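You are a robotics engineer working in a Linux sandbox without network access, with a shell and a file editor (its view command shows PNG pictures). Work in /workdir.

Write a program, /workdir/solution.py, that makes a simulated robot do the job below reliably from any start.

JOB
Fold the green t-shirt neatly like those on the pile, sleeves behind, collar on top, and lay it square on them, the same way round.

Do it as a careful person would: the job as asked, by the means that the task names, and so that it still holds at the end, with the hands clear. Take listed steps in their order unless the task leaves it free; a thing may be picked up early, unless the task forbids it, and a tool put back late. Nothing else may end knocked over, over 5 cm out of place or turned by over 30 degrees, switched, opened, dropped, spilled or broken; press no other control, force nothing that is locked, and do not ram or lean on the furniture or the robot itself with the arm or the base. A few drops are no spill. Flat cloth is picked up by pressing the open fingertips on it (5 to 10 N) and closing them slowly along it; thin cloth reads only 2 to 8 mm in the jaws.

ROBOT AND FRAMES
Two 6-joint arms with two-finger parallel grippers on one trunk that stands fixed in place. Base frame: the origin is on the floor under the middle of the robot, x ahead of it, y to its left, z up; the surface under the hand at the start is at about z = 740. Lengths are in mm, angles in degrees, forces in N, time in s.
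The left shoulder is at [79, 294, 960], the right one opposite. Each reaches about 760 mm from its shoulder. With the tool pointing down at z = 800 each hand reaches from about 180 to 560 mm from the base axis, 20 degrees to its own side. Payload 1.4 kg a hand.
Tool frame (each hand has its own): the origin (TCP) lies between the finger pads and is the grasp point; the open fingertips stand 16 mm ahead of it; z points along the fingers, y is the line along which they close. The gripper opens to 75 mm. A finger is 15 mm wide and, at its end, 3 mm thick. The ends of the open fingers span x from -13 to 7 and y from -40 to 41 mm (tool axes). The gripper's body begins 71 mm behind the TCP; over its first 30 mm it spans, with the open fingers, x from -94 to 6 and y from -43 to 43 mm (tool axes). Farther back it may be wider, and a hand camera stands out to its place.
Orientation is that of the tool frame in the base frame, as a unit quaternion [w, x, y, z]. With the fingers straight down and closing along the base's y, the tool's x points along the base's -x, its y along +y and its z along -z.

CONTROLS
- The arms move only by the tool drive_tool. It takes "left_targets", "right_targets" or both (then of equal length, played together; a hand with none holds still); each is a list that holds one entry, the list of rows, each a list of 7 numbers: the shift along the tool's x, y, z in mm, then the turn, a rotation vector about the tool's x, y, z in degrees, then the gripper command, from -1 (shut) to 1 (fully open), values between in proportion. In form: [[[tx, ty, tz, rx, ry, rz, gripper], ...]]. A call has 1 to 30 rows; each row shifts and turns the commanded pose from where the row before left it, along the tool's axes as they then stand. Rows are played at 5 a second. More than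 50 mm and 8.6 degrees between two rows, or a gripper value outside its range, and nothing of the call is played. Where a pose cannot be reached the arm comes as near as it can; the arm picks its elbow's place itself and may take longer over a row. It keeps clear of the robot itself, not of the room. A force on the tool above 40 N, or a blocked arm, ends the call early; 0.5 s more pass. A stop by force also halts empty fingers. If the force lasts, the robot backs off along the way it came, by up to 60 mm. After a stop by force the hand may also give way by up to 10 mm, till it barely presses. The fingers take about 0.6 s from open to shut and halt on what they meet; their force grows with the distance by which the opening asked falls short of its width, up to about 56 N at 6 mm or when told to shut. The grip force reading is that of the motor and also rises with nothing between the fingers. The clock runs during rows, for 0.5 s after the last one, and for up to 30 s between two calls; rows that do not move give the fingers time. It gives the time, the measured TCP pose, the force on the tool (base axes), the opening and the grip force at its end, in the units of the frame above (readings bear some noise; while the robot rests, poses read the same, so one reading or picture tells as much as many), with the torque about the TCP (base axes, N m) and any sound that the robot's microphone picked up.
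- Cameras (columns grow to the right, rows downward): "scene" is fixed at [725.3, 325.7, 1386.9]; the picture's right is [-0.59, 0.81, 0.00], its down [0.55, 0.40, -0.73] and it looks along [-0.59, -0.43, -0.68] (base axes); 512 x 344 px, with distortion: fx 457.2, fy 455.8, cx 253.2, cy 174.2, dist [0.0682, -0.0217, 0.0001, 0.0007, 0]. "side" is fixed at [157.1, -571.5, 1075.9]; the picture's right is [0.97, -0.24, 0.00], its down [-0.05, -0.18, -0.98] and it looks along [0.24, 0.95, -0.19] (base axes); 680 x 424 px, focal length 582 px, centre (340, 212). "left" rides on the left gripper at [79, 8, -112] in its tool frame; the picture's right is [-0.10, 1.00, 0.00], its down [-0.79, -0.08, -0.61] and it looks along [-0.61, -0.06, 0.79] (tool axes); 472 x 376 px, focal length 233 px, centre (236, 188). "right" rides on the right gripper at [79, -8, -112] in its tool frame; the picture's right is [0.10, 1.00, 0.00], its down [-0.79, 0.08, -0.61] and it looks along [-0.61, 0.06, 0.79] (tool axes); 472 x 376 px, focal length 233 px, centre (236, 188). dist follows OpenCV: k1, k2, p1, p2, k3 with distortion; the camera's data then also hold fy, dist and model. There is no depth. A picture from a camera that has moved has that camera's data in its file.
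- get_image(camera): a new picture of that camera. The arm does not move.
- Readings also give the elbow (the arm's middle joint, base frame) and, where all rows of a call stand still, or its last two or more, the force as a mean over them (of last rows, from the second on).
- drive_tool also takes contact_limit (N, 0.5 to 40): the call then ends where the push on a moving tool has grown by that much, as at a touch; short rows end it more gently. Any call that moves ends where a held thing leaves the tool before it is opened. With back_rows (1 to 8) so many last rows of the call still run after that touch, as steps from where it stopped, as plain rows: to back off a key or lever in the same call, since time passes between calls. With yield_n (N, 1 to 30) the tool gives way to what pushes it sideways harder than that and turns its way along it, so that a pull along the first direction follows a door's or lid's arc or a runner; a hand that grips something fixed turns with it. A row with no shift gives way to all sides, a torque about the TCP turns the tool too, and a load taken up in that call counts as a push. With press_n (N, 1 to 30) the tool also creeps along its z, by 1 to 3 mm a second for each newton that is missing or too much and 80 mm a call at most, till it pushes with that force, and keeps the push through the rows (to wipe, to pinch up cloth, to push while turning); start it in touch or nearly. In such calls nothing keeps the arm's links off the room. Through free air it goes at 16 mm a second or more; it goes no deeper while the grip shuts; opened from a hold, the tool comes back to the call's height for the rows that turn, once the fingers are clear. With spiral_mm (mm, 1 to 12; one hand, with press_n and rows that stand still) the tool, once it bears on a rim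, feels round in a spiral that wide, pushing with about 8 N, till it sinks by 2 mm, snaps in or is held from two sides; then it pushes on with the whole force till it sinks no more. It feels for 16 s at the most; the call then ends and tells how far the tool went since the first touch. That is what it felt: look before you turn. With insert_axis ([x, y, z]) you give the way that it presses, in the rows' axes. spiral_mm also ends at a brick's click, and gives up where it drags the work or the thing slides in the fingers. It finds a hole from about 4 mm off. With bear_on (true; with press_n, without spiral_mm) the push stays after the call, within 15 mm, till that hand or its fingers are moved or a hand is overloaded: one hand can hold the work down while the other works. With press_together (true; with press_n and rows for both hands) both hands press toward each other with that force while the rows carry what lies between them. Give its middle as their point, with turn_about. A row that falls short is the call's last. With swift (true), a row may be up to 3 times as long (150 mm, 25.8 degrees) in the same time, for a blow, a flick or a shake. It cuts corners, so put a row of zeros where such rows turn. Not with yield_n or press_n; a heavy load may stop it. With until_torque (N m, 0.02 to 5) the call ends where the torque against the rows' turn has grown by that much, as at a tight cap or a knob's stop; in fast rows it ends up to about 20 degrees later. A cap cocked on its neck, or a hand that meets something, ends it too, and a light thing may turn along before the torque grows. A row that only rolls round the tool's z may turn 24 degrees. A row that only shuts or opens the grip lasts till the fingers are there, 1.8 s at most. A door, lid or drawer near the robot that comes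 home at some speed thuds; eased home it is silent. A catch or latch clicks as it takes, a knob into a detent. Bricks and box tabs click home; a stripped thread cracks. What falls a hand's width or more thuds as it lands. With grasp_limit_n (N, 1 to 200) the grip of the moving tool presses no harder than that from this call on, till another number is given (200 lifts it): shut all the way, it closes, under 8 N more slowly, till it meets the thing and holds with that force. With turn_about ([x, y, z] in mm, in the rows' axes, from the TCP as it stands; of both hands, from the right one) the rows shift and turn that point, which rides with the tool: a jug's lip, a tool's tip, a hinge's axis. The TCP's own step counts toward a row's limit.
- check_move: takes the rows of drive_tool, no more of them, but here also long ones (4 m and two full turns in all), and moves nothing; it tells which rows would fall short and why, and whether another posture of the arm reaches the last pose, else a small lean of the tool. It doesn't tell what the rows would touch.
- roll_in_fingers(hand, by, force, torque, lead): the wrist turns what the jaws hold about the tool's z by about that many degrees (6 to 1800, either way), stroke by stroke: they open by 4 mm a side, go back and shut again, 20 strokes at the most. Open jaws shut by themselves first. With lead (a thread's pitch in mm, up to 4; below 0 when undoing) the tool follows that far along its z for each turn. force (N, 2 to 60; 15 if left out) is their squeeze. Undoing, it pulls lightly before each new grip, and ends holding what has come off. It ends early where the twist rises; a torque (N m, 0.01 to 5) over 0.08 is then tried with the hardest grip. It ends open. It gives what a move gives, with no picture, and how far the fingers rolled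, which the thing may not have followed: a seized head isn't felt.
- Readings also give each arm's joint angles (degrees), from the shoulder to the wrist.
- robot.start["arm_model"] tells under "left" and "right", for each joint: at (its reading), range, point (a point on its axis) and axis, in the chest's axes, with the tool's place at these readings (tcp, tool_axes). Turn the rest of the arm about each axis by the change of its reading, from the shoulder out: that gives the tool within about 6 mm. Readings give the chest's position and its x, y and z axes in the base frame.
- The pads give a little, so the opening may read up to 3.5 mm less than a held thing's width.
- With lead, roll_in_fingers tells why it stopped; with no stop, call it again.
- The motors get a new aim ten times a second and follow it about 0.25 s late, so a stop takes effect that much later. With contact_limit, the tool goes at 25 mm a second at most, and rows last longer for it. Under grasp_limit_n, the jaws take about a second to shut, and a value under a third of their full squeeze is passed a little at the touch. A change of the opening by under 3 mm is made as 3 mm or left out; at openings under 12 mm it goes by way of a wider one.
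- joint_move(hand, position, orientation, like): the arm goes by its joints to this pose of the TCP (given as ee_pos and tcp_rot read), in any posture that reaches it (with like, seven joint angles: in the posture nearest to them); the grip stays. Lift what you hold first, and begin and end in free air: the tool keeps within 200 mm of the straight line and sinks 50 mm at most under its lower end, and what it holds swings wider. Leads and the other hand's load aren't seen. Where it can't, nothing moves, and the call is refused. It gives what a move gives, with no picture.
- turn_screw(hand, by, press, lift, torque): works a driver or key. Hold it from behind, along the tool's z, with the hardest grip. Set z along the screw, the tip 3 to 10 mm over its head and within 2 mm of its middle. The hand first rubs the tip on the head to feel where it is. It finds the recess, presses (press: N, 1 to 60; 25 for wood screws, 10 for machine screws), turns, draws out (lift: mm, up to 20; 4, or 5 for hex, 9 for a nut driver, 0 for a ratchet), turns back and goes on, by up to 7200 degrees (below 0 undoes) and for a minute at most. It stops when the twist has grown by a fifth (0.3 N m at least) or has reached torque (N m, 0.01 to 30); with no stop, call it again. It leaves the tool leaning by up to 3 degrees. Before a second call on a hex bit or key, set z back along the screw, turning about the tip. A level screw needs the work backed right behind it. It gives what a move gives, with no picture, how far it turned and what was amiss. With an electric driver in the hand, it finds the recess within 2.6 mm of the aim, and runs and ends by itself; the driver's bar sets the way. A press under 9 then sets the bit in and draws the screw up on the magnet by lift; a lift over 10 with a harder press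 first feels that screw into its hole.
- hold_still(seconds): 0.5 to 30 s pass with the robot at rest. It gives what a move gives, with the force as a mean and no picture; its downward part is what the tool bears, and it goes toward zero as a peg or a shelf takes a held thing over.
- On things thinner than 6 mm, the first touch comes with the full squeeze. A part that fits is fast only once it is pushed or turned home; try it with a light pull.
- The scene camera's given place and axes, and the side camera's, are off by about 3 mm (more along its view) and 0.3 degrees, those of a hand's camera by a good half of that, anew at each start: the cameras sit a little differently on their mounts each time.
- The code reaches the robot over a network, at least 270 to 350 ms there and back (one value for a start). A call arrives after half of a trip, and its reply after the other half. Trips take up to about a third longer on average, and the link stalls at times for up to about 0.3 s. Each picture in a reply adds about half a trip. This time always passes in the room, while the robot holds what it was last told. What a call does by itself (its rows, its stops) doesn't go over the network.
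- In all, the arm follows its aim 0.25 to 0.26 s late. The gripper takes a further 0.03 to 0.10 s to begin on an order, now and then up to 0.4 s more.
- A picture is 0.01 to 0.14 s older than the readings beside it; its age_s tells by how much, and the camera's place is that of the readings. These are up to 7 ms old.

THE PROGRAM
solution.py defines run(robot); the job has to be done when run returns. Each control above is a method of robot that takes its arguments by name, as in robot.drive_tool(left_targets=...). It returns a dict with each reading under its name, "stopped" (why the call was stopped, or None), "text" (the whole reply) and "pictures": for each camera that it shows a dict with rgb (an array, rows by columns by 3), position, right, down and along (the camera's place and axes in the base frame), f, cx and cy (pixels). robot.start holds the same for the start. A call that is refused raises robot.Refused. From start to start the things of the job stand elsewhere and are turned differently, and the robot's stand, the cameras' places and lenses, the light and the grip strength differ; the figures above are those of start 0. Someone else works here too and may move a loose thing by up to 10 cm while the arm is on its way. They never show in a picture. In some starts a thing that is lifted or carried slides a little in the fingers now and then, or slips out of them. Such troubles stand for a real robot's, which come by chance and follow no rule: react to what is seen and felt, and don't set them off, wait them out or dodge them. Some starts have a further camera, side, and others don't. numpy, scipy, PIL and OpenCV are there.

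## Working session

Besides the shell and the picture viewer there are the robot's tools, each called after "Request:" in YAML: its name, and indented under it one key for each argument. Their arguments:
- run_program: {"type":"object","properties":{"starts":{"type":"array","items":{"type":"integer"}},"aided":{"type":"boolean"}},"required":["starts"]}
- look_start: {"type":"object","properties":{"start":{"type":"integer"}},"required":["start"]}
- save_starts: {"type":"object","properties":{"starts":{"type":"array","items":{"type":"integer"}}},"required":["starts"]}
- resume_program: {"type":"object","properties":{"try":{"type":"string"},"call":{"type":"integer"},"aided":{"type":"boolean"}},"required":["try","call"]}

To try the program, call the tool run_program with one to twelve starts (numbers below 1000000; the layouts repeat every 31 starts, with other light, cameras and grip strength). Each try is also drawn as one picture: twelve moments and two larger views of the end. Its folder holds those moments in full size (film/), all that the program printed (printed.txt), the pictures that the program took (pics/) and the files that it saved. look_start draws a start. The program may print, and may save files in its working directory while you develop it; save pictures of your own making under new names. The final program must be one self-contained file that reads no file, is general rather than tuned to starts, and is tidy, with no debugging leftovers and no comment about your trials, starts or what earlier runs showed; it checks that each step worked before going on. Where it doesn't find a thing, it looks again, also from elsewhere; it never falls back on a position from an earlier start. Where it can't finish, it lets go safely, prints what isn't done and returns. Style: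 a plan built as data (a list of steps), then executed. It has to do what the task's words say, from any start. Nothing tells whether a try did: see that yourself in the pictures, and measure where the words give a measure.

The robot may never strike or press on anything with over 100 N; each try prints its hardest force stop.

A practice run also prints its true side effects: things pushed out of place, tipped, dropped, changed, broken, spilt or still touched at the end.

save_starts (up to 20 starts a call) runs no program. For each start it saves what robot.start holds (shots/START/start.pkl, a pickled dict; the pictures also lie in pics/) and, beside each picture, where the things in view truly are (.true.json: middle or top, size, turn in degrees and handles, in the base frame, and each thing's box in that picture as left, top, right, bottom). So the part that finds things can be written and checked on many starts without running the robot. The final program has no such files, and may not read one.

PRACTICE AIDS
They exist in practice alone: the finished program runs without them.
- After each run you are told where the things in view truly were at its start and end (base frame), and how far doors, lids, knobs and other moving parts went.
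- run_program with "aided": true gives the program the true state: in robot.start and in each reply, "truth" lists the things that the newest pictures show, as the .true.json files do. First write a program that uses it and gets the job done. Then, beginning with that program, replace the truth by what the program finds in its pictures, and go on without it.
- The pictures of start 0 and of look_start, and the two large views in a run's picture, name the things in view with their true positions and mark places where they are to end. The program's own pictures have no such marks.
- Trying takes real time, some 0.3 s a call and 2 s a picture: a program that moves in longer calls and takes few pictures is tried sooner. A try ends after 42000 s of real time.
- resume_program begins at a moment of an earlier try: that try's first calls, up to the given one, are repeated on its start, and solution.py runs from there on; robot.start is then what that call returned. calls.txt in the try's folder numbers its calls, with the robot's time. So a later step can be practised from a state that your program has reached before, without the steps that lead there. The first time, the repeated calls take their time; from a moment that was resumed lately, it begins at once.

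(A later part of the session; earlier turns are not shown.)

View /workdir/v/a.png

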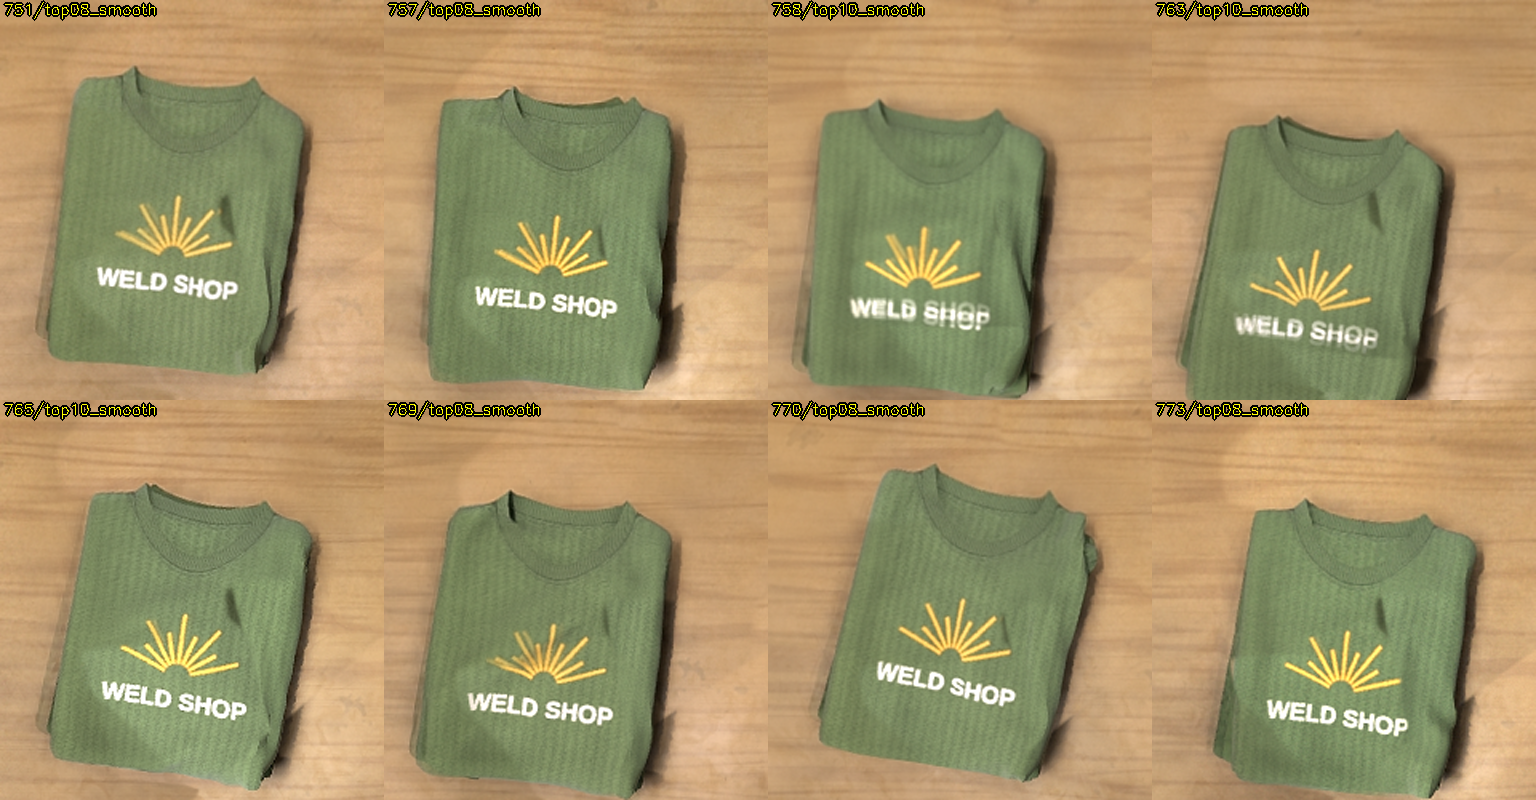

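```bash
cd /workdir && cat src/d_arms.py src/e_cloth.py
```

```text
# ---------------------------------------------------------------- moving

# Outer points of the gripper's body and camera (tool axes), and the leans that a carrying hand may take.
BODY = np.array([(100, 0, -112), (85, 0, -90), (-94, 50, -71), (-94, -50, -71), (6, 50, -71), (6, -50, -71),
                 (-44, 70, -110), (-44, -70, -110), (-90, 0, -200), (0, 0, -240)], float)
LEANS = np.array([(a, b, 0) for a in np.arange(-96, 97, 8.) for b in np.arange(-96, 97, 8.) if np.hypot(a, b) < 97])
LEANING = Rot.from_rotvec(LEANS, degrees=True).as_matrix()
GIVES = np.array([0, 12, -12, 25, -25, 45, -45, 80, -80])       # by which its yaw may give way
ARMS_APART = 156.           # the least distance between the two arms' middle lines


def slack(hand, p, R):
    """How comfortably the arm takes this pose, clear of table and stand; below zero it cannot."""
    q, spare = ik(hand, p, R)
    wrist = np.asarray(p, float) - R @ WRIST_TO_TCP - shoulder(hand)
    body = np.asarray(p, float)[..., None, :] + BODY @ np.swapaxes(R, -1, -2)
    over_stand = np.maximum(body[..., 0] - STAND[0], body[..., 2] - STAND[1] - 55)
    room = np.minimum(body[..., 2] - TABLE_Z, over_stand).min(-1) - 10
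    return np.min([spare / 2, (q - LOW).min(-1), (HIGH - q).min(-1), 110 - np.abs(q[..., 0]), room / 2,
                   np.hypot(wrist[..., 0], wrist[..., 1]) / 4 - 20], axis=0)


def crowding(distance):
    """The cost of the arms coming this near to each other."""
    return 2 * excess(ARMS_APART + 6 - distance) + .8 * excess(ARMS_APART + 26 - distance)


def steer(hand, R, points, yaws, others=None, slant=0., arms=None):
    """Tool axes along a path of the fingertips, as upright and as steady as reach allows. Where the other hand carries too,
    the cloth's line between them keeps the direction in the fingers that it had when pinched at this slant.
    arms: the other arm's skeleton at each point, to keep clear of."""
    last, cost, trail = R[None], np.zeros(1), []
    for k, (p, yaw) in enumerate(zip(points, yaws)):
        tools = np.concatenate([LEANING @ tool(yaw + give) for give in GIVES])
        own = (np.add.outer(.8 * np.abs(GIVES), np.linalg.norm(LEANS, axis=1) / 3).ravel()
               + 4 * excess(6 - slack(hand, p - TIP * tools[..., 2], tools)) ** 2)
        if others is not None:
            line, span = unit(others[k] - p), np.linalg.norm(others[k] - p)
            askew = np.degrees(np.arccos(np.clip(tools @ (line @ tool(yaw, slant)) @ line, -1, 1)))
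            own += askew * 150 / span + 3 * excess(tools @ [-44, 0, -80 - TIP] @ line - (span - ARMS_APART) / 2)
        best = np.argsort(own)[:700]
        tools, own = tools[best], own[best]
        if arms is not None:
            own = own + crowding(clearance(hand, p - TIP * tools[..., 2], tools, arms[k]))
        swing = np.degrees(np.arccos(np.clip((tools.reshape(-1, 9) @ last.reshape(-1, 9).T - 1) / 2, -1, 1)))
        total = cost + swing ** 2 / 8
        trail.append((tools, total.argmin(1)))
        last, cost = tools, total.min(1) + own
    k, axes = int(cost.argmin()), []
    for tools, before in trail[::-1]:
        axes.append(tools[k])
        k = before[k]
    return axes[::-1]


def yaw_of(R):
    """The tool's turn about the vertical, its lean taken out."""
    upright = turn(np.cross(R[:, 2], -UP), np.degrees(np.arccos(np.clip(-R[2, 2], -1, 1)))) @ R
    return heading(-upright[:, 0])


def blend(a, b, share):
    """The pose part of the way from a to b."""
    r = rotvec(a[1].T @ b[1])
    return a[0] + share * (b[0] - a[0]), a[1] @ turn(r, share * np.linalg.norm(r))


class Arms:
    """Drives both arms in true base coordinates, through the rig's calibration."""

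    def __init__(self, robot, rig):
        self.robot, self.rig, self.reply = robot, rig, robot.start
        self.sent = {h: self.read(h) for h in HANDS}
        self.grip = {h: 1. for h in HANDS}
        self.slant = {h: 0. for h in HANDS}
        self.short, self.adrift = 0., set()

    def read(self, hand):
        return np.array(self.reply[hand + "_ee_pos"], float), quat(self.reply[hand + "_tcp_rot"])

    def true(self, hand, pose):
        return fk(hand, self.rig.true_joints(hand, ik(hand, *pose)[0]))

    def at(self, hand):
        return self.true(hand, self.read(hand))

    def aim(self, hand):
        return self.true(hand, self.sent[hand])

    def gap(self, hand):
        return float(self.reply[hand + "_finger_gap"])

    def force(self, hand):
        return np.array(self.reply[hand + "_ft_force"], float)

    def command(self, hand, p, R):
        q = self.rig.read_joints(hand, ik(hand, p, R)[0])
        return fk(hand, np.clip(q, LOW + [1, 1, 16, 1, 1, 1], HIGH - 1))

    def regain(self, hands):
        """After a move that ended early, the commanded pose is known only from the readings, and best in free air."""
        self.sent.update({h: self.read(h) for h in hands if h in self.adrift})

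    def play(self, paths, **options):
        """paths: for each hand a list of (commanded place, axes, grip), one a row. False if it ended early."""
        count = max(len(path) for path in paths.values())
        for first in range(0, count, 30):
            rows = {}
            for h, path in paths.items():
                rows[h + "_targets"] = [[]]
                for p, R, g in (path + [path[-1]] * (count - len(path)))[first:first + 30]:
                    p0, R0 = self.sent[h]
                    rows[h + "_targets"][0].append([float(v) for v in (*R0.T @ (p - p0), *rotvec(R0.T @ R), g)])
                    self.sent[h], self.grip[h] = (p, R), g
            self.reply = self.robot.drive_tool(**rows, **options)
            if self.reply["stopped"] or "out of reach" in self.reply["text"]:
                self.adrift.update(paths)
                self.regain(paths)
                self.short = max(np.linalg.norm(self.sent[h][0] - path[-1][0]) for h, path in paths.items())
                return False
        return True

    @staticmethod
    def cut(starts, between, step, angle):
        """Cuts a move into as few rows as keep every hand within a row's limits."""
        def size(a, b):
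            return max(max(np.linalg.norm(b[h][0] - a[h][0]) / step,
                           np.linalg.norm(rotvec(a[h][1].T @ b[h][1])) / angle) for h in starts)

        shares = np.linspace(0, 1, 9)
        fine = [starts] + [{h: between(h, t) for h in starts} for t in shares[1:]]
        length = np.cumsum([0] + [size(a, b) + 1e-6 for a, b in zip(fine, fine[1:])])
        rows, last = [], starts
        for t in np.interp(np.linspace(0, length[-1], int(1.02 * length[-1]) + 2)[1:], length, shares):
            row = {h: between(h, t) for h in starts}
            parts = int(size(last, row) / 1.03) + 1
            rows += [{h: (*blend(last[h], row[h], (i + 1) / parts), row[h][2]) for h in starts} for i in range(parts)]
            last = row
        return {h: [row[h] for row in rows] for h in starts}

    def route(self, ways, step):
        """ways: for each hand equally many waypoints (true place, axes, grip or None)."""
        paths = {h: [] for h in ways}
        last = {h: (*self.aim(h), self.grip[h]) for h in ways}
        for k in range(len(next(iter(ways.values())))):
            goal = {h: (np.asarray(w[k][0], float), w[k][1], last[h][2] if w[k][2] is None else w[k][2])
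                    for h, w in ways.items()}

            def between(h, t):
                return (*self.command(h, *blend(last[h], goal[h], t)), goal[h][2])

            starts = {h: paths[h][-1] if paths[h] else self.sent[h] for h in ways}
            for h, rows in self.cut(starts, between, step, 8.2).items():
                paths[h] += rows
            last = goal
        return paths

    def move(self, ways, step=45.):
        return self.play(self.route(ways, step))

    def carry(self, tracks, step=45., grip=None, avoid=None):
        """tracks: for each hand equally many places (x, y, z) of the fingertips, each with a new yaw as a fourth
        number if it turns. A hand that goes alone keeps clear of the other arm, as it stands or as given."""
        marks = {}
        for h, track in tracks.items():
            p, R = self.aim(h)
            out = heading(p - shoulder(h))
            marks[h] = [np.r_[p + TIP * R[:, 2], out + wrap(yaw_of(R) - out)]]
            for w in track:
                marks[h].append(np.r_[w, marks[h][-1][3]][:4])
        legs = np.max([np.linalg.norm(np.diff(m, axis=0) * [1, 1, 1, step / 8], axis=1) for m in marks.values()], 0)
        counts = np.ceil(legs / (2 * step) + 1e-6).astype(int)
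        fine = {h: np.vstack([np.linspace(a, b, n + 1)[1:] for a, b, n in zip(m, m[1:], counts)])
                for h, m in marks.items()}
        ways = {}
        for h in list(fine) if len(fine) == 1 else ["left", "right", "left"]:
            f, o = fine[h], OTHER[h]
            if o in fine:
                others, arms = fine[o][:, :3], [skeleton(o, p, R) for p, R, _ in ways[o]] if o in ways else None
            else:
                others, arms = None, [skeleton(o, *self.aim(o)) if avoid is None else avoid] * len(f)
            axes = steer(h, self.aim(h)[1], f[:, :3], f[:, 3], others, self.slant[h], arms)
            ways[h] = [(w[:3] - TIP * R[:, 2], R, grip) for w, R in zip(f, axes)]
        return self.move(ways, step * 1.05)

    def posture(self, goals, grip=1.):
        """Goes by the joints to the given readings."""
        self.regain(goals)
        now = {h: ik(h, *self.sent[h])[0] for h in goals}
        rows = self.cut({h: self.sent[h] for h in goals},
                        lambda h, t: (*fk(h, now[h] + t * (np.array(goals[h]) - now[h])), grip), 80., 18.)
        done = self.play(rows, swift=True)
        self.regain(goals)
        self.adrift -= set(goals)
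        return done

    def look(self, camera):
        return self.rig.view(camera, self.robot.get_image(camera=camera)["pictures"][camera])


# ---------------------------------------------------------------- finding the shirts

# A flat t-shirt, from the middle of its lettering: to the side seams, to the hem, and up and aside to the collar's peaks.
SEAM, HEM, PEAK, NECK = 240., 412., 266., 73.


class Frame:
    """A place and a heading on the table; its own coordinates run ahead and to the left."""

    def __init__(self, origin, deg):
        self.origin, self.heading = np.array(origin, float), float(deg)

    def at(self, ahead, left=0.):
        return self.origin + spin(self.heading) @ [ahead, left]

    def local(self, points):
        return (points - self.origin) @ spin(self.heading)

    def box(self, length, width):
        return np.array([self.at(a * length / 2, b * width / 2) for a, b in ((1, 1), (1, -1), (-1, -1), (-1, 1))])


def outside_box(points, frame, length, width):
    """How far points lie outside an oblong; below zero they lie within it."""
    over = np.abs(frame.local(points)) - [length / 2, width / 2]
    return np.linalg.norm(excess(over), axis=-1) + np.minimum(over.max(-1), 0)


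class Blob:
    """A patch of cloth in a top view."""

    def __init__(self, mask):
        self.mask = mask
        self.points = TopView.place(np.argwhere(mask)[:, ::-1])
        self.area = len(self.points) * TopView.CELL ** 2
        self.middle = self.points.mean(0)
        rim = max(cv2.findContours(np.uint8(mask), cv2.RETR_EXTERNAL, cv2.CHAIN_APPROX_NONE)[0], key=len)
        self.rim = TopView.place(rim[:, 0])
        self.field = (ndi.distance_transform_edt(~mask) - ndi.distance_transform_edt(mask) + mask - .5) * TopView.CELL

    def outside(self, points):
        """How far points lie outside the cloth; below zero they lie on it."""
        cells = TopView.cell(points)
        return ndi.map_coordinates(self.field, [cells[..., 1], cells[..., 0]], order=1, mode="nearest")

    def extreme(self, deg, near=None, within=1e9):
        """The rim's farthest point toward a heading, if asked only among those near a place."""
        rim = self.rim if near is None else self.rim[np.linalg.norm(self.rim - near, axis=1) < within]
        if len(rim) == 0:
            raise Again("the cloth is not where it was expected")
        far = rim @ compass(deg)
        return rim[far > far.max() - 1.5].mean(0)

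    def long_axis(self):
        return heading(np.linalg.eigh(np.cov(self.points.T))[1][:, 1])


def patches(mask):
    """The patches of a mask that are large enough to be a shirt, the largest first."""
    label, count = ndi.label(mask)
    sizes = np.bincount(label.ravel(), minlength=count + 1)[1:] * TopView.CELL ** 2
    return [Blob(label == i + 1) for i in np.argsort(-sizes) if sizes[i] > 15000]


def footprint(corners):
    return cv2.fillPoly(np.zeros(TopView.SHAPE, np.uint8), [np.int32(np.round(TopView.cell(corners)))], 1) > 0


class Heap:
    """A dropped shirt: it tapers to a tip, and at its broad end a shoulder and a corner of the hem show."""

    def __init__(self, blob):
        def breadth(deg):
            ahead = blob.points @ compass(deg)
            return np.sum(ahead > ahead.max() - 110)

        pointed = min((blob.long_axis(), blob.long_axis() + 180), key=breadth)
        self.rim, self.tip = blob.rim, blob.extreme(pointed)
        self.axis = heading(blob.middle - self.tip)
        self.shoulder_out, self.hem_out = self.axis - 52, self.axis + 70
        self.shoulder = blob.extreme(self.shoulder_out, blob.middle + 190 * compass(self.axis - 25), 110)
        self.hem = blob.extreme(self.hem_out, blob.middle + 145 * compass(self.axis + 58), 45)


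def read_lettering(view, sign, z):
    """The line of white letters under the yellow sign on a shirt's chest, as a frame that heads for the collar;
    None if the picture does not show all of it."""
    near = sign + np.stack(np.mgrid[-140:140, -140:140], -1)
    uv = view.project(np.float32(np.dstack([near, np.full(near.shape[:2], z)])))
    seen = cv2.remap(np.uint8(view.unblocked()), uv, None, cv2.INTER_NEAREST) > 0
    blue = cv2.remap(np.float32(view.rgb[..., 2]), uv, None, cv2.INTER_LINEAR, borderMode=cv2.BORDER_REPLICATE) + 4
    ink = near[seen & (blue > 1.45 * cv2.morphologyEx(blue, cv2.MORPH_OPEN, disc(15)))]
    if len(ink) < 600:
        return None
    line = max((Frame(sign - below * compass(deg), deg) for deg in range(0, 360, 6) for below in (44, 54, 64)),
               key=lambda frame: np.sum(outside_box(ink[::5], frame, 24, 190) < 0))
    for _ in range(3):
        letters = ink[outside_box(ink, line, 36, 210) < 0]
        if len(letters) < 600:
            return None
        upward = heading(np.linalg.eigh(np.cov(letters.T))[1][:, 0])
        ends = np.percentile(line.local(letters), [1, 99], axis=0)
        line = Frame(line.at(*ends.mean(0)), line.heading + wrap(upward - line.heading, 180))
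    whole = seen[outside_box(near, line, 30, 190) < 0].all() and 140 < np.ptp(ends[:, 1]) < 195
    return line if whole else None


class Shirt(Frame):
    """A shirt that lies face up, whole or folded, measured from the middle of its lettering."""

    def __init__(self, blob, readings):
        upward = np.median([compass(line.heading) for line in readings], axis=0)
        super().__init__(np.median([line.origin for line in readings], axis=0), heading(upward))
        self.blob = blob

    def room(self, ahead, left, deg):
        """How far the cloth goes on from a point of the shirt, toward a heading against the collar's."""
        steps = np.arange(600.)
        beyond = self.blob.outside(self.at(ahead, left) + steps[:, None] * compass(self.heading + deg)) > 0
        return float(steps[beyond.argmax()])

    def neck(self):
        """How far the middle between the collar's two peaks lies to the left of the lettering."""
        def peaked(left):
            return 2 * self.room(0, left, 0) - self.room(0, left - 23, 0) - self.room(0, left + 23, 0)

        return max(range(-36, 17, 2), key=lambda left: peaked(left - NECK) + peaked(left + NECK))


class Oblong(Frame):
    """A folded shirt, or a pile of them: its middle, the heading of its collar, and its measures."""

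    def __init__(self, blob, collar):
        super().__init__(blob.middle, collar)
        for band in (30, 10, 5):
            rim = self.local(blob.rim)
            back, front = rim[:, 0].min(), rim[:, 0].max()
            flank = rim[(rim[:, 0] > back + 45) & (rim[:, 0] < front - 65)]
            self.sides = [self.line(flank[flank[:, 1] * sign > 0], band) for sign in (1, -1)]
            slope, offset = np.mean(self.sides, axis=0)
            rear = rim[(np.abs(rim[:, 1] - offset) < 90) & (rim[:, 0] < 0)]
            back = np.median(rear[:, 0]) if len(rear) else back
            self.origin, self.heading = self.at((back + front) / 2, offset), self.heading + np.degrees(np.arctan(slope))
        self.rim = rim = self.local(blob.rim)
        self.peaks = np.array([self.foremost(*sorted((30 * sign, 120 * sign))) for sign in (1, -1)])
        self.length = float(self.peaks[:, 0].mean() + (front - back) / 2)
        self.back, self.width = float(back - front) / 2, float(self.sides[0][1] - self.sides[1][1])
        self.neck = float(self.peaks[:, 1].mean())
        self.dip = float(self.peaks[:, 0].mean() - self.foremost(self.neck - 12, self.neck + 12)[0])
        self.fill = blob.area / (self.length * self.width)

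    @staticmethod
    def line(points, band):
        if len(points) < 20:
            raise Again("the folded shirt has no straight sides")
        fit = np.polyfit(*points.T, 1)
        for _ in range(4):
            fit = np.polyfit(*points.T, 1, w=1 / np.hypot(1, (np.polyval(fit, points[:, 0]) - points[:, 1]) / band))
        return fit

    def foremost(self, right, left):
        rim = self.rim[(self.rim[:, 1] > right) & (self.rim[:, 1] < left)]
        if len(rim) == 0:
            raise Again("the folded shirt shows no collar")
        return rim[rim[:, 0] > rim[:, 0].max() - 1.5].mean(0)

    def placed(self, spot):
        """The same thing, expected at another spot."""
        other = copy.copy(self)
        other.origin, other.heading = spot.origin, spot.heading
        return other

    def outline(self, margin=0.):
        return self.box(self.length + 2 * margin, self.width + 2 * margin)

    def still_in(self, cloth):
        """Whether it lies where it lay, though other cloth may now touch it."""
        around = footprint(self.outline(30)) & ~footprint(self.outline(10))
        return cloth[footprint(self.outline(-10))].mean() > .96 and cloth[around].mean() < .3


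def find_pile(cloth, last=None):
    """The neatest oblong in a mask, or the one nearest to where it last was; cloth that touches it is cut away."""
    found = []
    for core in patches(cv2.morphologyEx(np.uint8(cloth), cv2.MORPH_OPEN, disc(35)) > 0):
        (col, row), (a, b), deg = cv2.minAreaRect(np.float32(TopView.cell(core.rim)))
        if abs(wrap(deg + 90 + last.heading, 180)) > 45 if last else b > a:
            a, b, deg = b, a, deg - 90
        frame = Frame(TopView.place((col, row)), -90 - deg)
        if core.area > .85 * a * b * TopView.CELL ** 2:
            blob = patches(cloth & footprint(frame.box(a * TopView.CELL + 50, b * TopView.CELL + 14)))[0]
            found.append(max((Oblong(blob, wrap(frame.heading + flip)) for flip in (0, 180)),
                             key=lambda o: -abs(wrap(o.heading - last.heading)) if last else o.dip - abs(o.heading) / 9))
    found = [o for o in found if not last or np.linalg.norm(o.origin - last.origin) < 220]
    if not found:
        raise Again("the pile is not in sight")
    return max(found, key=lambda o: -np.linalg.norm(o.origin - last.origin) if last else o.fill)
```

```bash
cd /workdir && cat src/f_hands.py src/g_routes.py
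```

```text
# ---------------------------------------------------------------- handling cloth

PARKED = [-25, 5, 75, 84, 90, 60]
FULL_REACH = 668.           # from a shoulder, for a hand that may lean as it likes
NEAREST_X = 240.            # a hand keeps this far ahead of the trunk
HELD_GAP = 1.2              # the jaws read more than this on cloth
FINGERTIPS = np.array([(x, y, 0.) for x in (-13, 7) for y in (-30, 30)])


def tips_at(xy, z, R, grip=None):
    """The waypoint that puts the fingertips at a place."""
    return np.array([*xy, z]) - TIP * R[:, 2], R, grip


def pinch_axes(hand, xy, yaw, period=180., other=None):
    """Axes that close along the table, as near to yaw and as upright as reach and the other arm allow."""
    out = heading(xy - shoulder(hand)[:2])
    first = out - 110 + (yaw - out + 110) % 5
    y, lean = (a.ravel() for a in np.meshgrid(first + np.arange(0, 220, 5.), np.arange(-30, 51, 5.)))
    R = np.array([tool(*c) for c in zip(y, lean)])
    ease = np.min([slack(hand, np.array([*xy, TABLE_Z + dz]) - TIP * R[:, :, 2], R) for dz in (-3, 45)], 0)
    cost = np.abs(wrap(y - yaw, period)) + .7 * np.abs(lean) + .15 * np.abs(y - out) + 8 * np.clip(4 - ease, 0, None)
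    if other is not None:
        cost += crowding(clearance(hand, np.array([*xy, TABLE_Z]) - TIP * R[:, :, 2], R, other))
    if ease.max() < 0:
        raise Trouble("the cloth is out of the %s hand's reach" % hand)
    return R[np.where(ease < 0, np.inf, cost).argmin()]


def touching(R):
    """The height of the fingertips as they meet cloth on the table."""
    return TABLE_Z + 3 - min(FINGERTIPS @ R[2])


def pressing(hand, xy):
    """How much deeper a hand aims to press on it; the farther an arm is stretched, the softer it is."""
    return np.clip((reach(hand, xy) / 100) ** 2, 8, 15)


def room_for(hand, xy, R):
    """The space that an arm takes as it comes down on a place and presses on it."""
    back = unit(shoulder(hand)[:2] - xy) - compass(yaw_of(R))
    return np.vstack([skeleton(hand, *tips_at(xy + short * back, TABLE_Z + dz, R)[:2])
                      for short, dz in ((10, -20), (0, 55), (0, 110))])


class Hands(Arms):
    """Pinching, carrying and laying down."""

    def holds(self, hand):
        return self.grip[hand] < -.9 and HELD_GAP < self.gap(hand) < 20

    def tips(self, hand):
        p, R = self.at(hand)
        return p + TIP * R[:, 2]

    def must(self, done):
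        if not done and self.reply["stopped"]:
            raise Trouble("a move was stopped: %s" % self.reply["stopped"])
        if not done and self.short > 60:
            raise Trouble("an arm fell short of its goal")

    def park(self, *hands):
        self.must(self.posture({h: PARKED for h in hands}))

    def hover(self, grasps, opening, z=TABLE_Z + 105):
        """grasps: for each hand the place and the axes that it is to come down with."""
        goals = {}
        for h, (xy, R) in grasps.items():
            p, out = tips_at(xy, z, R)[0], heading(xy - shoulder(h)[:2])
            if slack(h, p, R) < 3:
                R = steer(h, R, [np.r_[xy, z]], [out + wrap(yaw_of(R) - out)])[0]
            goals[h] = ik(h, *self.command(h, *tips_at(xy, z, R)[:2]))[0]
        self.must(self.posture(goals, opening))

    def pinch(self, grasps, least=HELD_GAP, onward=(0., 0.)):
        """Presses the open fingertips on the cloth and closes them along it.
        If the jaws then read less than least, they try again, a step onward."""
        opening = {h: self.grip[h] for h in grasps}
        touch = {h: touching(R) for h, (_, R) in grasps.items()}
        self.slant.update({h: -np.degrees(np.arcsin(R[2, 0])) for h, (_, R) in grasps.items()})
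        self.must(self.move({h: [tips_at(xy, touch[h] + dz, R) for dz in (40, 9)] for h, (xy, R) in grasps.items()}))
        grasps = {h: (xy + .8 * np.clip(xy - self.tips(h)[:2], -10, 10), R) for h, (xy, R) in grasps.items()}
        for attempt in range(3):
            ways = {}
            for h, (xy, R) in grasps.items():
                z = touch[h] - pressing(h, xy) * (1 + attempt / 4)
                ways[h] = [tips_at(xy, step, R) for step in np.linspace(touch[h] + 9, z, 4)[1:]]
                for k, share in enumerate(np.minimum(np.arange(1, 9) / 7, 1)):
                    grip = opening[h] - share * (1 + opening[h])
                    ways[h].append(tips_at(xy, z, R @ turn(UP, .25 * (-1) ** k), grip))
            self.move(ways)
            enough = least if attempt < 2 else HELD_GAP
            grasps = {h: g for h, g in grasps.items() if not (self.holds(h) and self.gap(h) > enough)}
            if not grasps:
                return
            self.must(self.move({h: [tips_at(xy, touch[h] + dz, R, opening[h]) for dz in (-3, 0, 3, 9)]
                                 for h, (xy, R) in grasps.items()}))
            grasps = {h: (xy + onward, R) for h, (xy, R) in grasps.items()}
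        raise Again("the fingers did not get hold of the cloth")

    def wipe(self, grasps, goals):
        """Presses the open fingertips on the cloth and slides it along the table."""
        down, along, up = {}, {}, {}
        for h, (xy, R) in grasps.items():
            last = pinch_axes(h, np.array(goals[h]), yaw_of(R), 360)
            down[h] = [tips_at(xy, touching(R) + dz, R) for dz in (40, 9, 3, -3, -pressing(h, xy))]
            along[h] = [tips_at(goals[h], touching(last) - pressing(h, goals[h]), last)]
            up[h] = [tips_at(goals[h], touching(last) + dz, last) for dz in (10, 70)]
        self.must(self.move(down) and self.move(along, 22.) and self.move(up))

    def stroke(self, hand, start, end, z, R):
        """Draws the open fingertips along a level line, so high that they touch only what stands up."""
        self.hover({hand: (start, R)}, 1., z + 75)
        self.must(self.move({hand: [tips_at(start, z + dz, R) for dz in (22, 2)]}, 25.))
        self.must(self.move({hand: [tips_at(end, z + dz, R) for dz in (0, 65)]}, 20.))

    def push(self, hand, opening, way, clear_z):
        """Sets the fingers down beside the pile's left edge and pushes it along a way, just clear of the table."""
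        def beside(k, out, up):
            spot, tips, R = way[k]
            return tips_at(tips[:2] + out * compass(spot.heading + 90), tips[2] + up, R, opening)

        self.park(OTHER[hand])
        self.hover({hand: (way[0][1][:2] + 55 * compass(way[0][0].heading + 90), way[0][2])}, opening, clear_z)
        lift = 5.
        self.must(self.move({hand: [beside(0, 55, up) for up in (50, 22, 10, lift)]}))
        for k, out in [(0, 26), (0, 0), *((k, 0) for k in range(2, len(way) - 1, 2)), (-1, 0)]:
            if not self.move({hand: [beside(k, out, lift)]}, 15.):
                break
            lift = max(lift + np.clip(way[k][1][2] - self.tips(hand)[2], -7, 6), -10)
        self.must(self.move({hand: [beside(0, 30, 22)]}, 30.))
        self.must(self.carry({hand: [(*self.tips(hand)[:2], clear_z)]}))

    def haul(self, tracks, avoid=None, step=45.):
        """Carries cloth along the tracks and checks that it is still held."""
        done = self.carry(tracks, step, avoid=avoid)
        if not all(self.holds(h) for h in tracks):
            raise Again("the cloth slipped out of the fingers")
        self.must(done)

    def join(self, hand, grasp, opening, **options):
        """The other hand holds the cloth already; it leans out of the way, and this one pinches too."""
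        held = OTHER[hand]
        self.haul({held: [(*self.tips(held)[:2], TABLE_Z + dz, yaw_of(self.aim(held)[1])) for dz in (10, 13, 16)]},
                  room_for(hand, *grasp))
        self.hover({hand: grasp}, opening)
        self.pinch({hand: grasp}, **options)

    def haul_pair(self, way, span, twist, step=45.):
        """way: for the middle between the hands x, y, z and, unless zero, the heading;
        twist: each hand's yaw against the heading."""
        way = [(*w, 0)[:4] for w in way]
        self.haul({h: [(*Frame((x, y), deg).at(0, SIGN[h] * span / 2), z, deg + twist[h]) for x, y, z, deg in way]
                   for h in HANDS}, step=step)

    def span(self):
        return float(np.linalg.norm(self.tips("left") - self.tips("right")))

    def stretch(self, middle, span, longest, twist):
        """Draws the hands apart until the cloth between them is taut; returns its length."""
        for span in np.arange(span, longest, 22.):
            if span - self.span() < 0:
                continue
            self.haul_pair([middle], span, twist)
            if span - self.span() > 24:
                return self.span()
        raise Trouble("the hands do not hold the two ends of one edge")

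    def release(self, *hands, opening=-.2):
        self.must(self.move({h: [(self.aim(h)[0] + UP * dz, self.aim(h)[1], opening) for dz in (1.5, 3, 6, 70)]
                             for h in hands}))

    def lay_down(self, low):
        """Lowers what is held onto the middle of the table, unless it is this low already, and lets it go.
        If two hands cannot get there together, one lets go first."""
        holding = [h for h in HANDS if self.holds(h)]
        while holding:
            middle = np.mean([self.tips(h) for h in holding], axis=0)
            over = {h: self.tips(h) + np.clip(middle, (400, 0, 0), (520, 200, np.inf)) - middle for h in holding}
            if middle[2] < low or self.carry({h: [p, (*p[:2], TABLE_Z + 35)] for h, p in over.items()}):
                return self.release(*holding)
            hand = holding.pop()
            self.release(hand)
            self.park(hand)


# ---------------------------------------------------------------- planning where things go

PINCH_REACH = 635.          # as far from its shoulder as a hand pinches well
CREASE = -89.               # the cross fold runs this far from the lettering
SIDE = 133.                 # the side folds run this far from the shirt's middle
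SHOULDER = 188.             # there, this far above the lettering, the hem lies under the shoulder
TRAIL = 350.                # a dragged heap swings round a point this far behind the fingers
TUG = 90.                   # dragged this far, the sleeve that is bunched at its tip opens out
GYRATION = 120.             # the radius at which a sliding pile bears on the table
VEER = 6.                   # the giving fingers drag a pushed pile toward its collar by this angle
PUSH_Z = TABLE_Z + 6        # this low, the fingertips push the pile's lowest shirt
# Ways to set the fingers against the pile's left edge, clear of the shirt on top: the hand; its yaw, lean and
# the lean's direction against the pile's heading; its opening. Shut fingers may lean sideways and so reach farther.
PUSHERS = [("right", 90, 22, -90, 1.), ("left", -90, 46, -90, 1.), ("right", 90, 27, -56, -.8), ("right", 90, 35, -40, -.8),
           ("left", -66, 47, -68, -.8)]


def plan_drag(heap, pile, near_edge, least=TUG):
    """By what to drag the heap's tip so that its shoulder comes within the right hand's reach, and where that ends."""
    points = np.vstack([heap.tip, heap.shoulder, heap.hem, heap.rim[::12]]) - heap.tip

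    def dragged(shift):
        axis = heap.axis
        for _ in range(8):
            axis -= np.degrees(compass(axis + 90) @ shift / 8 / TRAIL)
        return heap.tip + shift + points @ spin(axis - heap.axis).T

    def cost(shift):
        tip, shoulder_at, hem, *rim = dragged(shift)
        return (np.linalg.norm(shift) / 8 + excess(least - np.linalg.norm(shift))
                + excess(reach("right", shoulder_at) - PINCH_REACH + 35)
                + 2 * excess(max(NEAREST_X + 5, near_edge + 15) - hem[0])
                + 3 * excess(max(NEAREST_X + 15, near_edge + 30) - tip[0])
                + 5 * excess(25 - outside_box(np.array(rim), pile, pile.length, pile.width).min()))

    best = min((far * compass(heap.axis + off) for far in range(0, 281, 10) for off in range(130, 196, 5)), key=cost)
    return best, dragged(best)[1]


def plan_aside(held, heap, grasp):
    """Where the right hand takes the heap's shoulder, so that the left hand has room for its grasp."""
    def room(place):
        R = steer("right", held[1], [place], [yaw_of(held[1])])[0]
        return min(clearance("right", place - TIP * R[:, 2], R, skeleton("left", *tips_at(grasp[0], TABLE_Z + dz, grasp[1])[:2]))
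                   for dz in (0, 105, 160))

    places = [np.r_[held[0][:2] + far * compass(heap.axis - 160), 935] for far in range(95, 350, 25)]
    return next((place for place in places if room(place) > ARMS_APART + 15), places[-1])


def pushed(pose, ahead, length):
    """Where a pile (x, y, heading) gets to if it is pushed square to its left edge, so far ahead of its middle."""
    bend = -np.degrees(ahead * length / GYRATION ** 2)
    way = length * np.sinc(bend / 360) * compass(pose[2] + bend / 2 - 90 + VEER)
    return pose[0] + way[0], pose[1] + way[1], pose[2] + bend


def astray(pose, home):
    return np.hypot(np.hypot(pose[0] - home.origin[0], pose[1] - home.origin[1]), 1.2 * (pose[2] - home.heading))


def rate_pushes(pile, home):
    """For each place on the pile's left edge: what is left to wish for after a push there and, if need be, a second one
    elsewhere; the place; and the first push's length. The best come first."""
    first, second, length = np.meshgrid(*2 * [np.arange(-120, 121, 10.)], np.arange(4, 250, 4.), indexing="ij")
    cost = astray(pushed(pushed((*pile.origin, pile.heading), first, length), second, length), home)
    cost += 5 * (first != second) + (first ** 2 + second ** 2) * length / 1.2e5
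    best = [(i, *np.unravel_index(c.argmin(), c.shape)) for i, c in enumerate(cost)]
    return sorted((cost[k], first[k], length[k] * (1 + (first[k] == second[k]))) for k in best)


def way_of_push(pile, width, ahead, length):
    """The hand that gets farthest with a push, its opening, and along the way the pile's poses
    with the place and axes of the fingertips; None if no hand gets far enough."""
    options = []
    for hand, yaw, lean, toward, opening in PUSHERS:
        way = []
        for x, y, deg in (pushed((*pile.origin, pile.heading), ahead, far) for far in np.linspace(0, length, 9)):
            spot, R = Frame((x, y), deg), tool(deg + yaw, lean, deg + toward)
            ease = min(slack(hand, *tips_at(spot.at(ahead, width / 2 + out), TABLE_Z + up, R)[:2])
                       for out, up in ((0, 8), (55, 8), (55, 58))[:1 if way else 3])
            if ease < 2:
                break
            way.append((spot, np.r_[spot.at(ahead, width / 2), PUSH_Z - min(FINGERTIPS * [1, opening > 0, 0] @ R[2])], R))
        options.append((max(len(way) - 1, 0) * (1 if opening > 0 else .55), hand, opening, way))
    _, hand, opening, way = max(options, key=lambda option: option[0])
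    if way and np.linalg.norm(way[-1][0].origin - pile.origin) > min(35, .8 * length):
        return hand, opening, way
    return None


def plan_push(pile, home):
    """The next push that brings the pile nearer home, if there is one."""
    off = astray((*pile.origin, pile.heading), home)
    pushes = (way_of_push(pile, home.width, ahead, min(length, 150, max(70, .6 * off)))
              for cost, ahead, length in rate_pushes(pile, home) if cost < off - 8)
    return next(filter(None, pushes), None)


def halved_at(spot, near_edge):
    """Where the middle of the cross fold is to lie, beside a pile at this spot."""
    sleeve = Frame(spot.at(0, 195), min(spot.heading - 6, -21))
    x = max(near_edge + 41, NEAREST_X + 16)
    return Frame(sleeve.at((x - sleeve.at(0, SEAM - SIDE)[0]) / compass(sleeve.heading)[0], SEAM), sleeve.heading)


def awkwardness(spot, pile, table):
    """How badly a spot suits the pile: it and the shirt beside it have to lie on the table, within the hands' reach."""
    corner, half = spot.at(-165, -120), halved_at(spot, table[0])
    return (2 * excess(reach("left", corner) - PINCH_REACH) + 3 * excess(NEAREST_X + 15 - corner[0])
            + 2 * excess(reach("right", half.at(SHOULDER - CREASE, -SIDE)) - PINCH_REACH + 15)
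            + excess(table[0] - 10 - spot.box(pile.length, pile.width)[:, 0].min())
            + .4 * excess(half.at(0, SEAM - 70)[1] - table[3]) + abs(spot.heading + 10))


def plan_staging(home, table):
    """A spot that suits the pile, from which it can be pushed back home."""
    spots = [Frame((x, y), deg) for x in range(400, 521, 10) for y in range(-250, -99, 10) for deg in (-14, -10, -6)]
    costs = np.array([awkwardness(spot, home, table) for spot in spots])
    best = min(np.argsort(costs)[:200], key=lambda k: costs[k] + rate_pushes(spots[k], home)[0][0])
    return spots[best]
```

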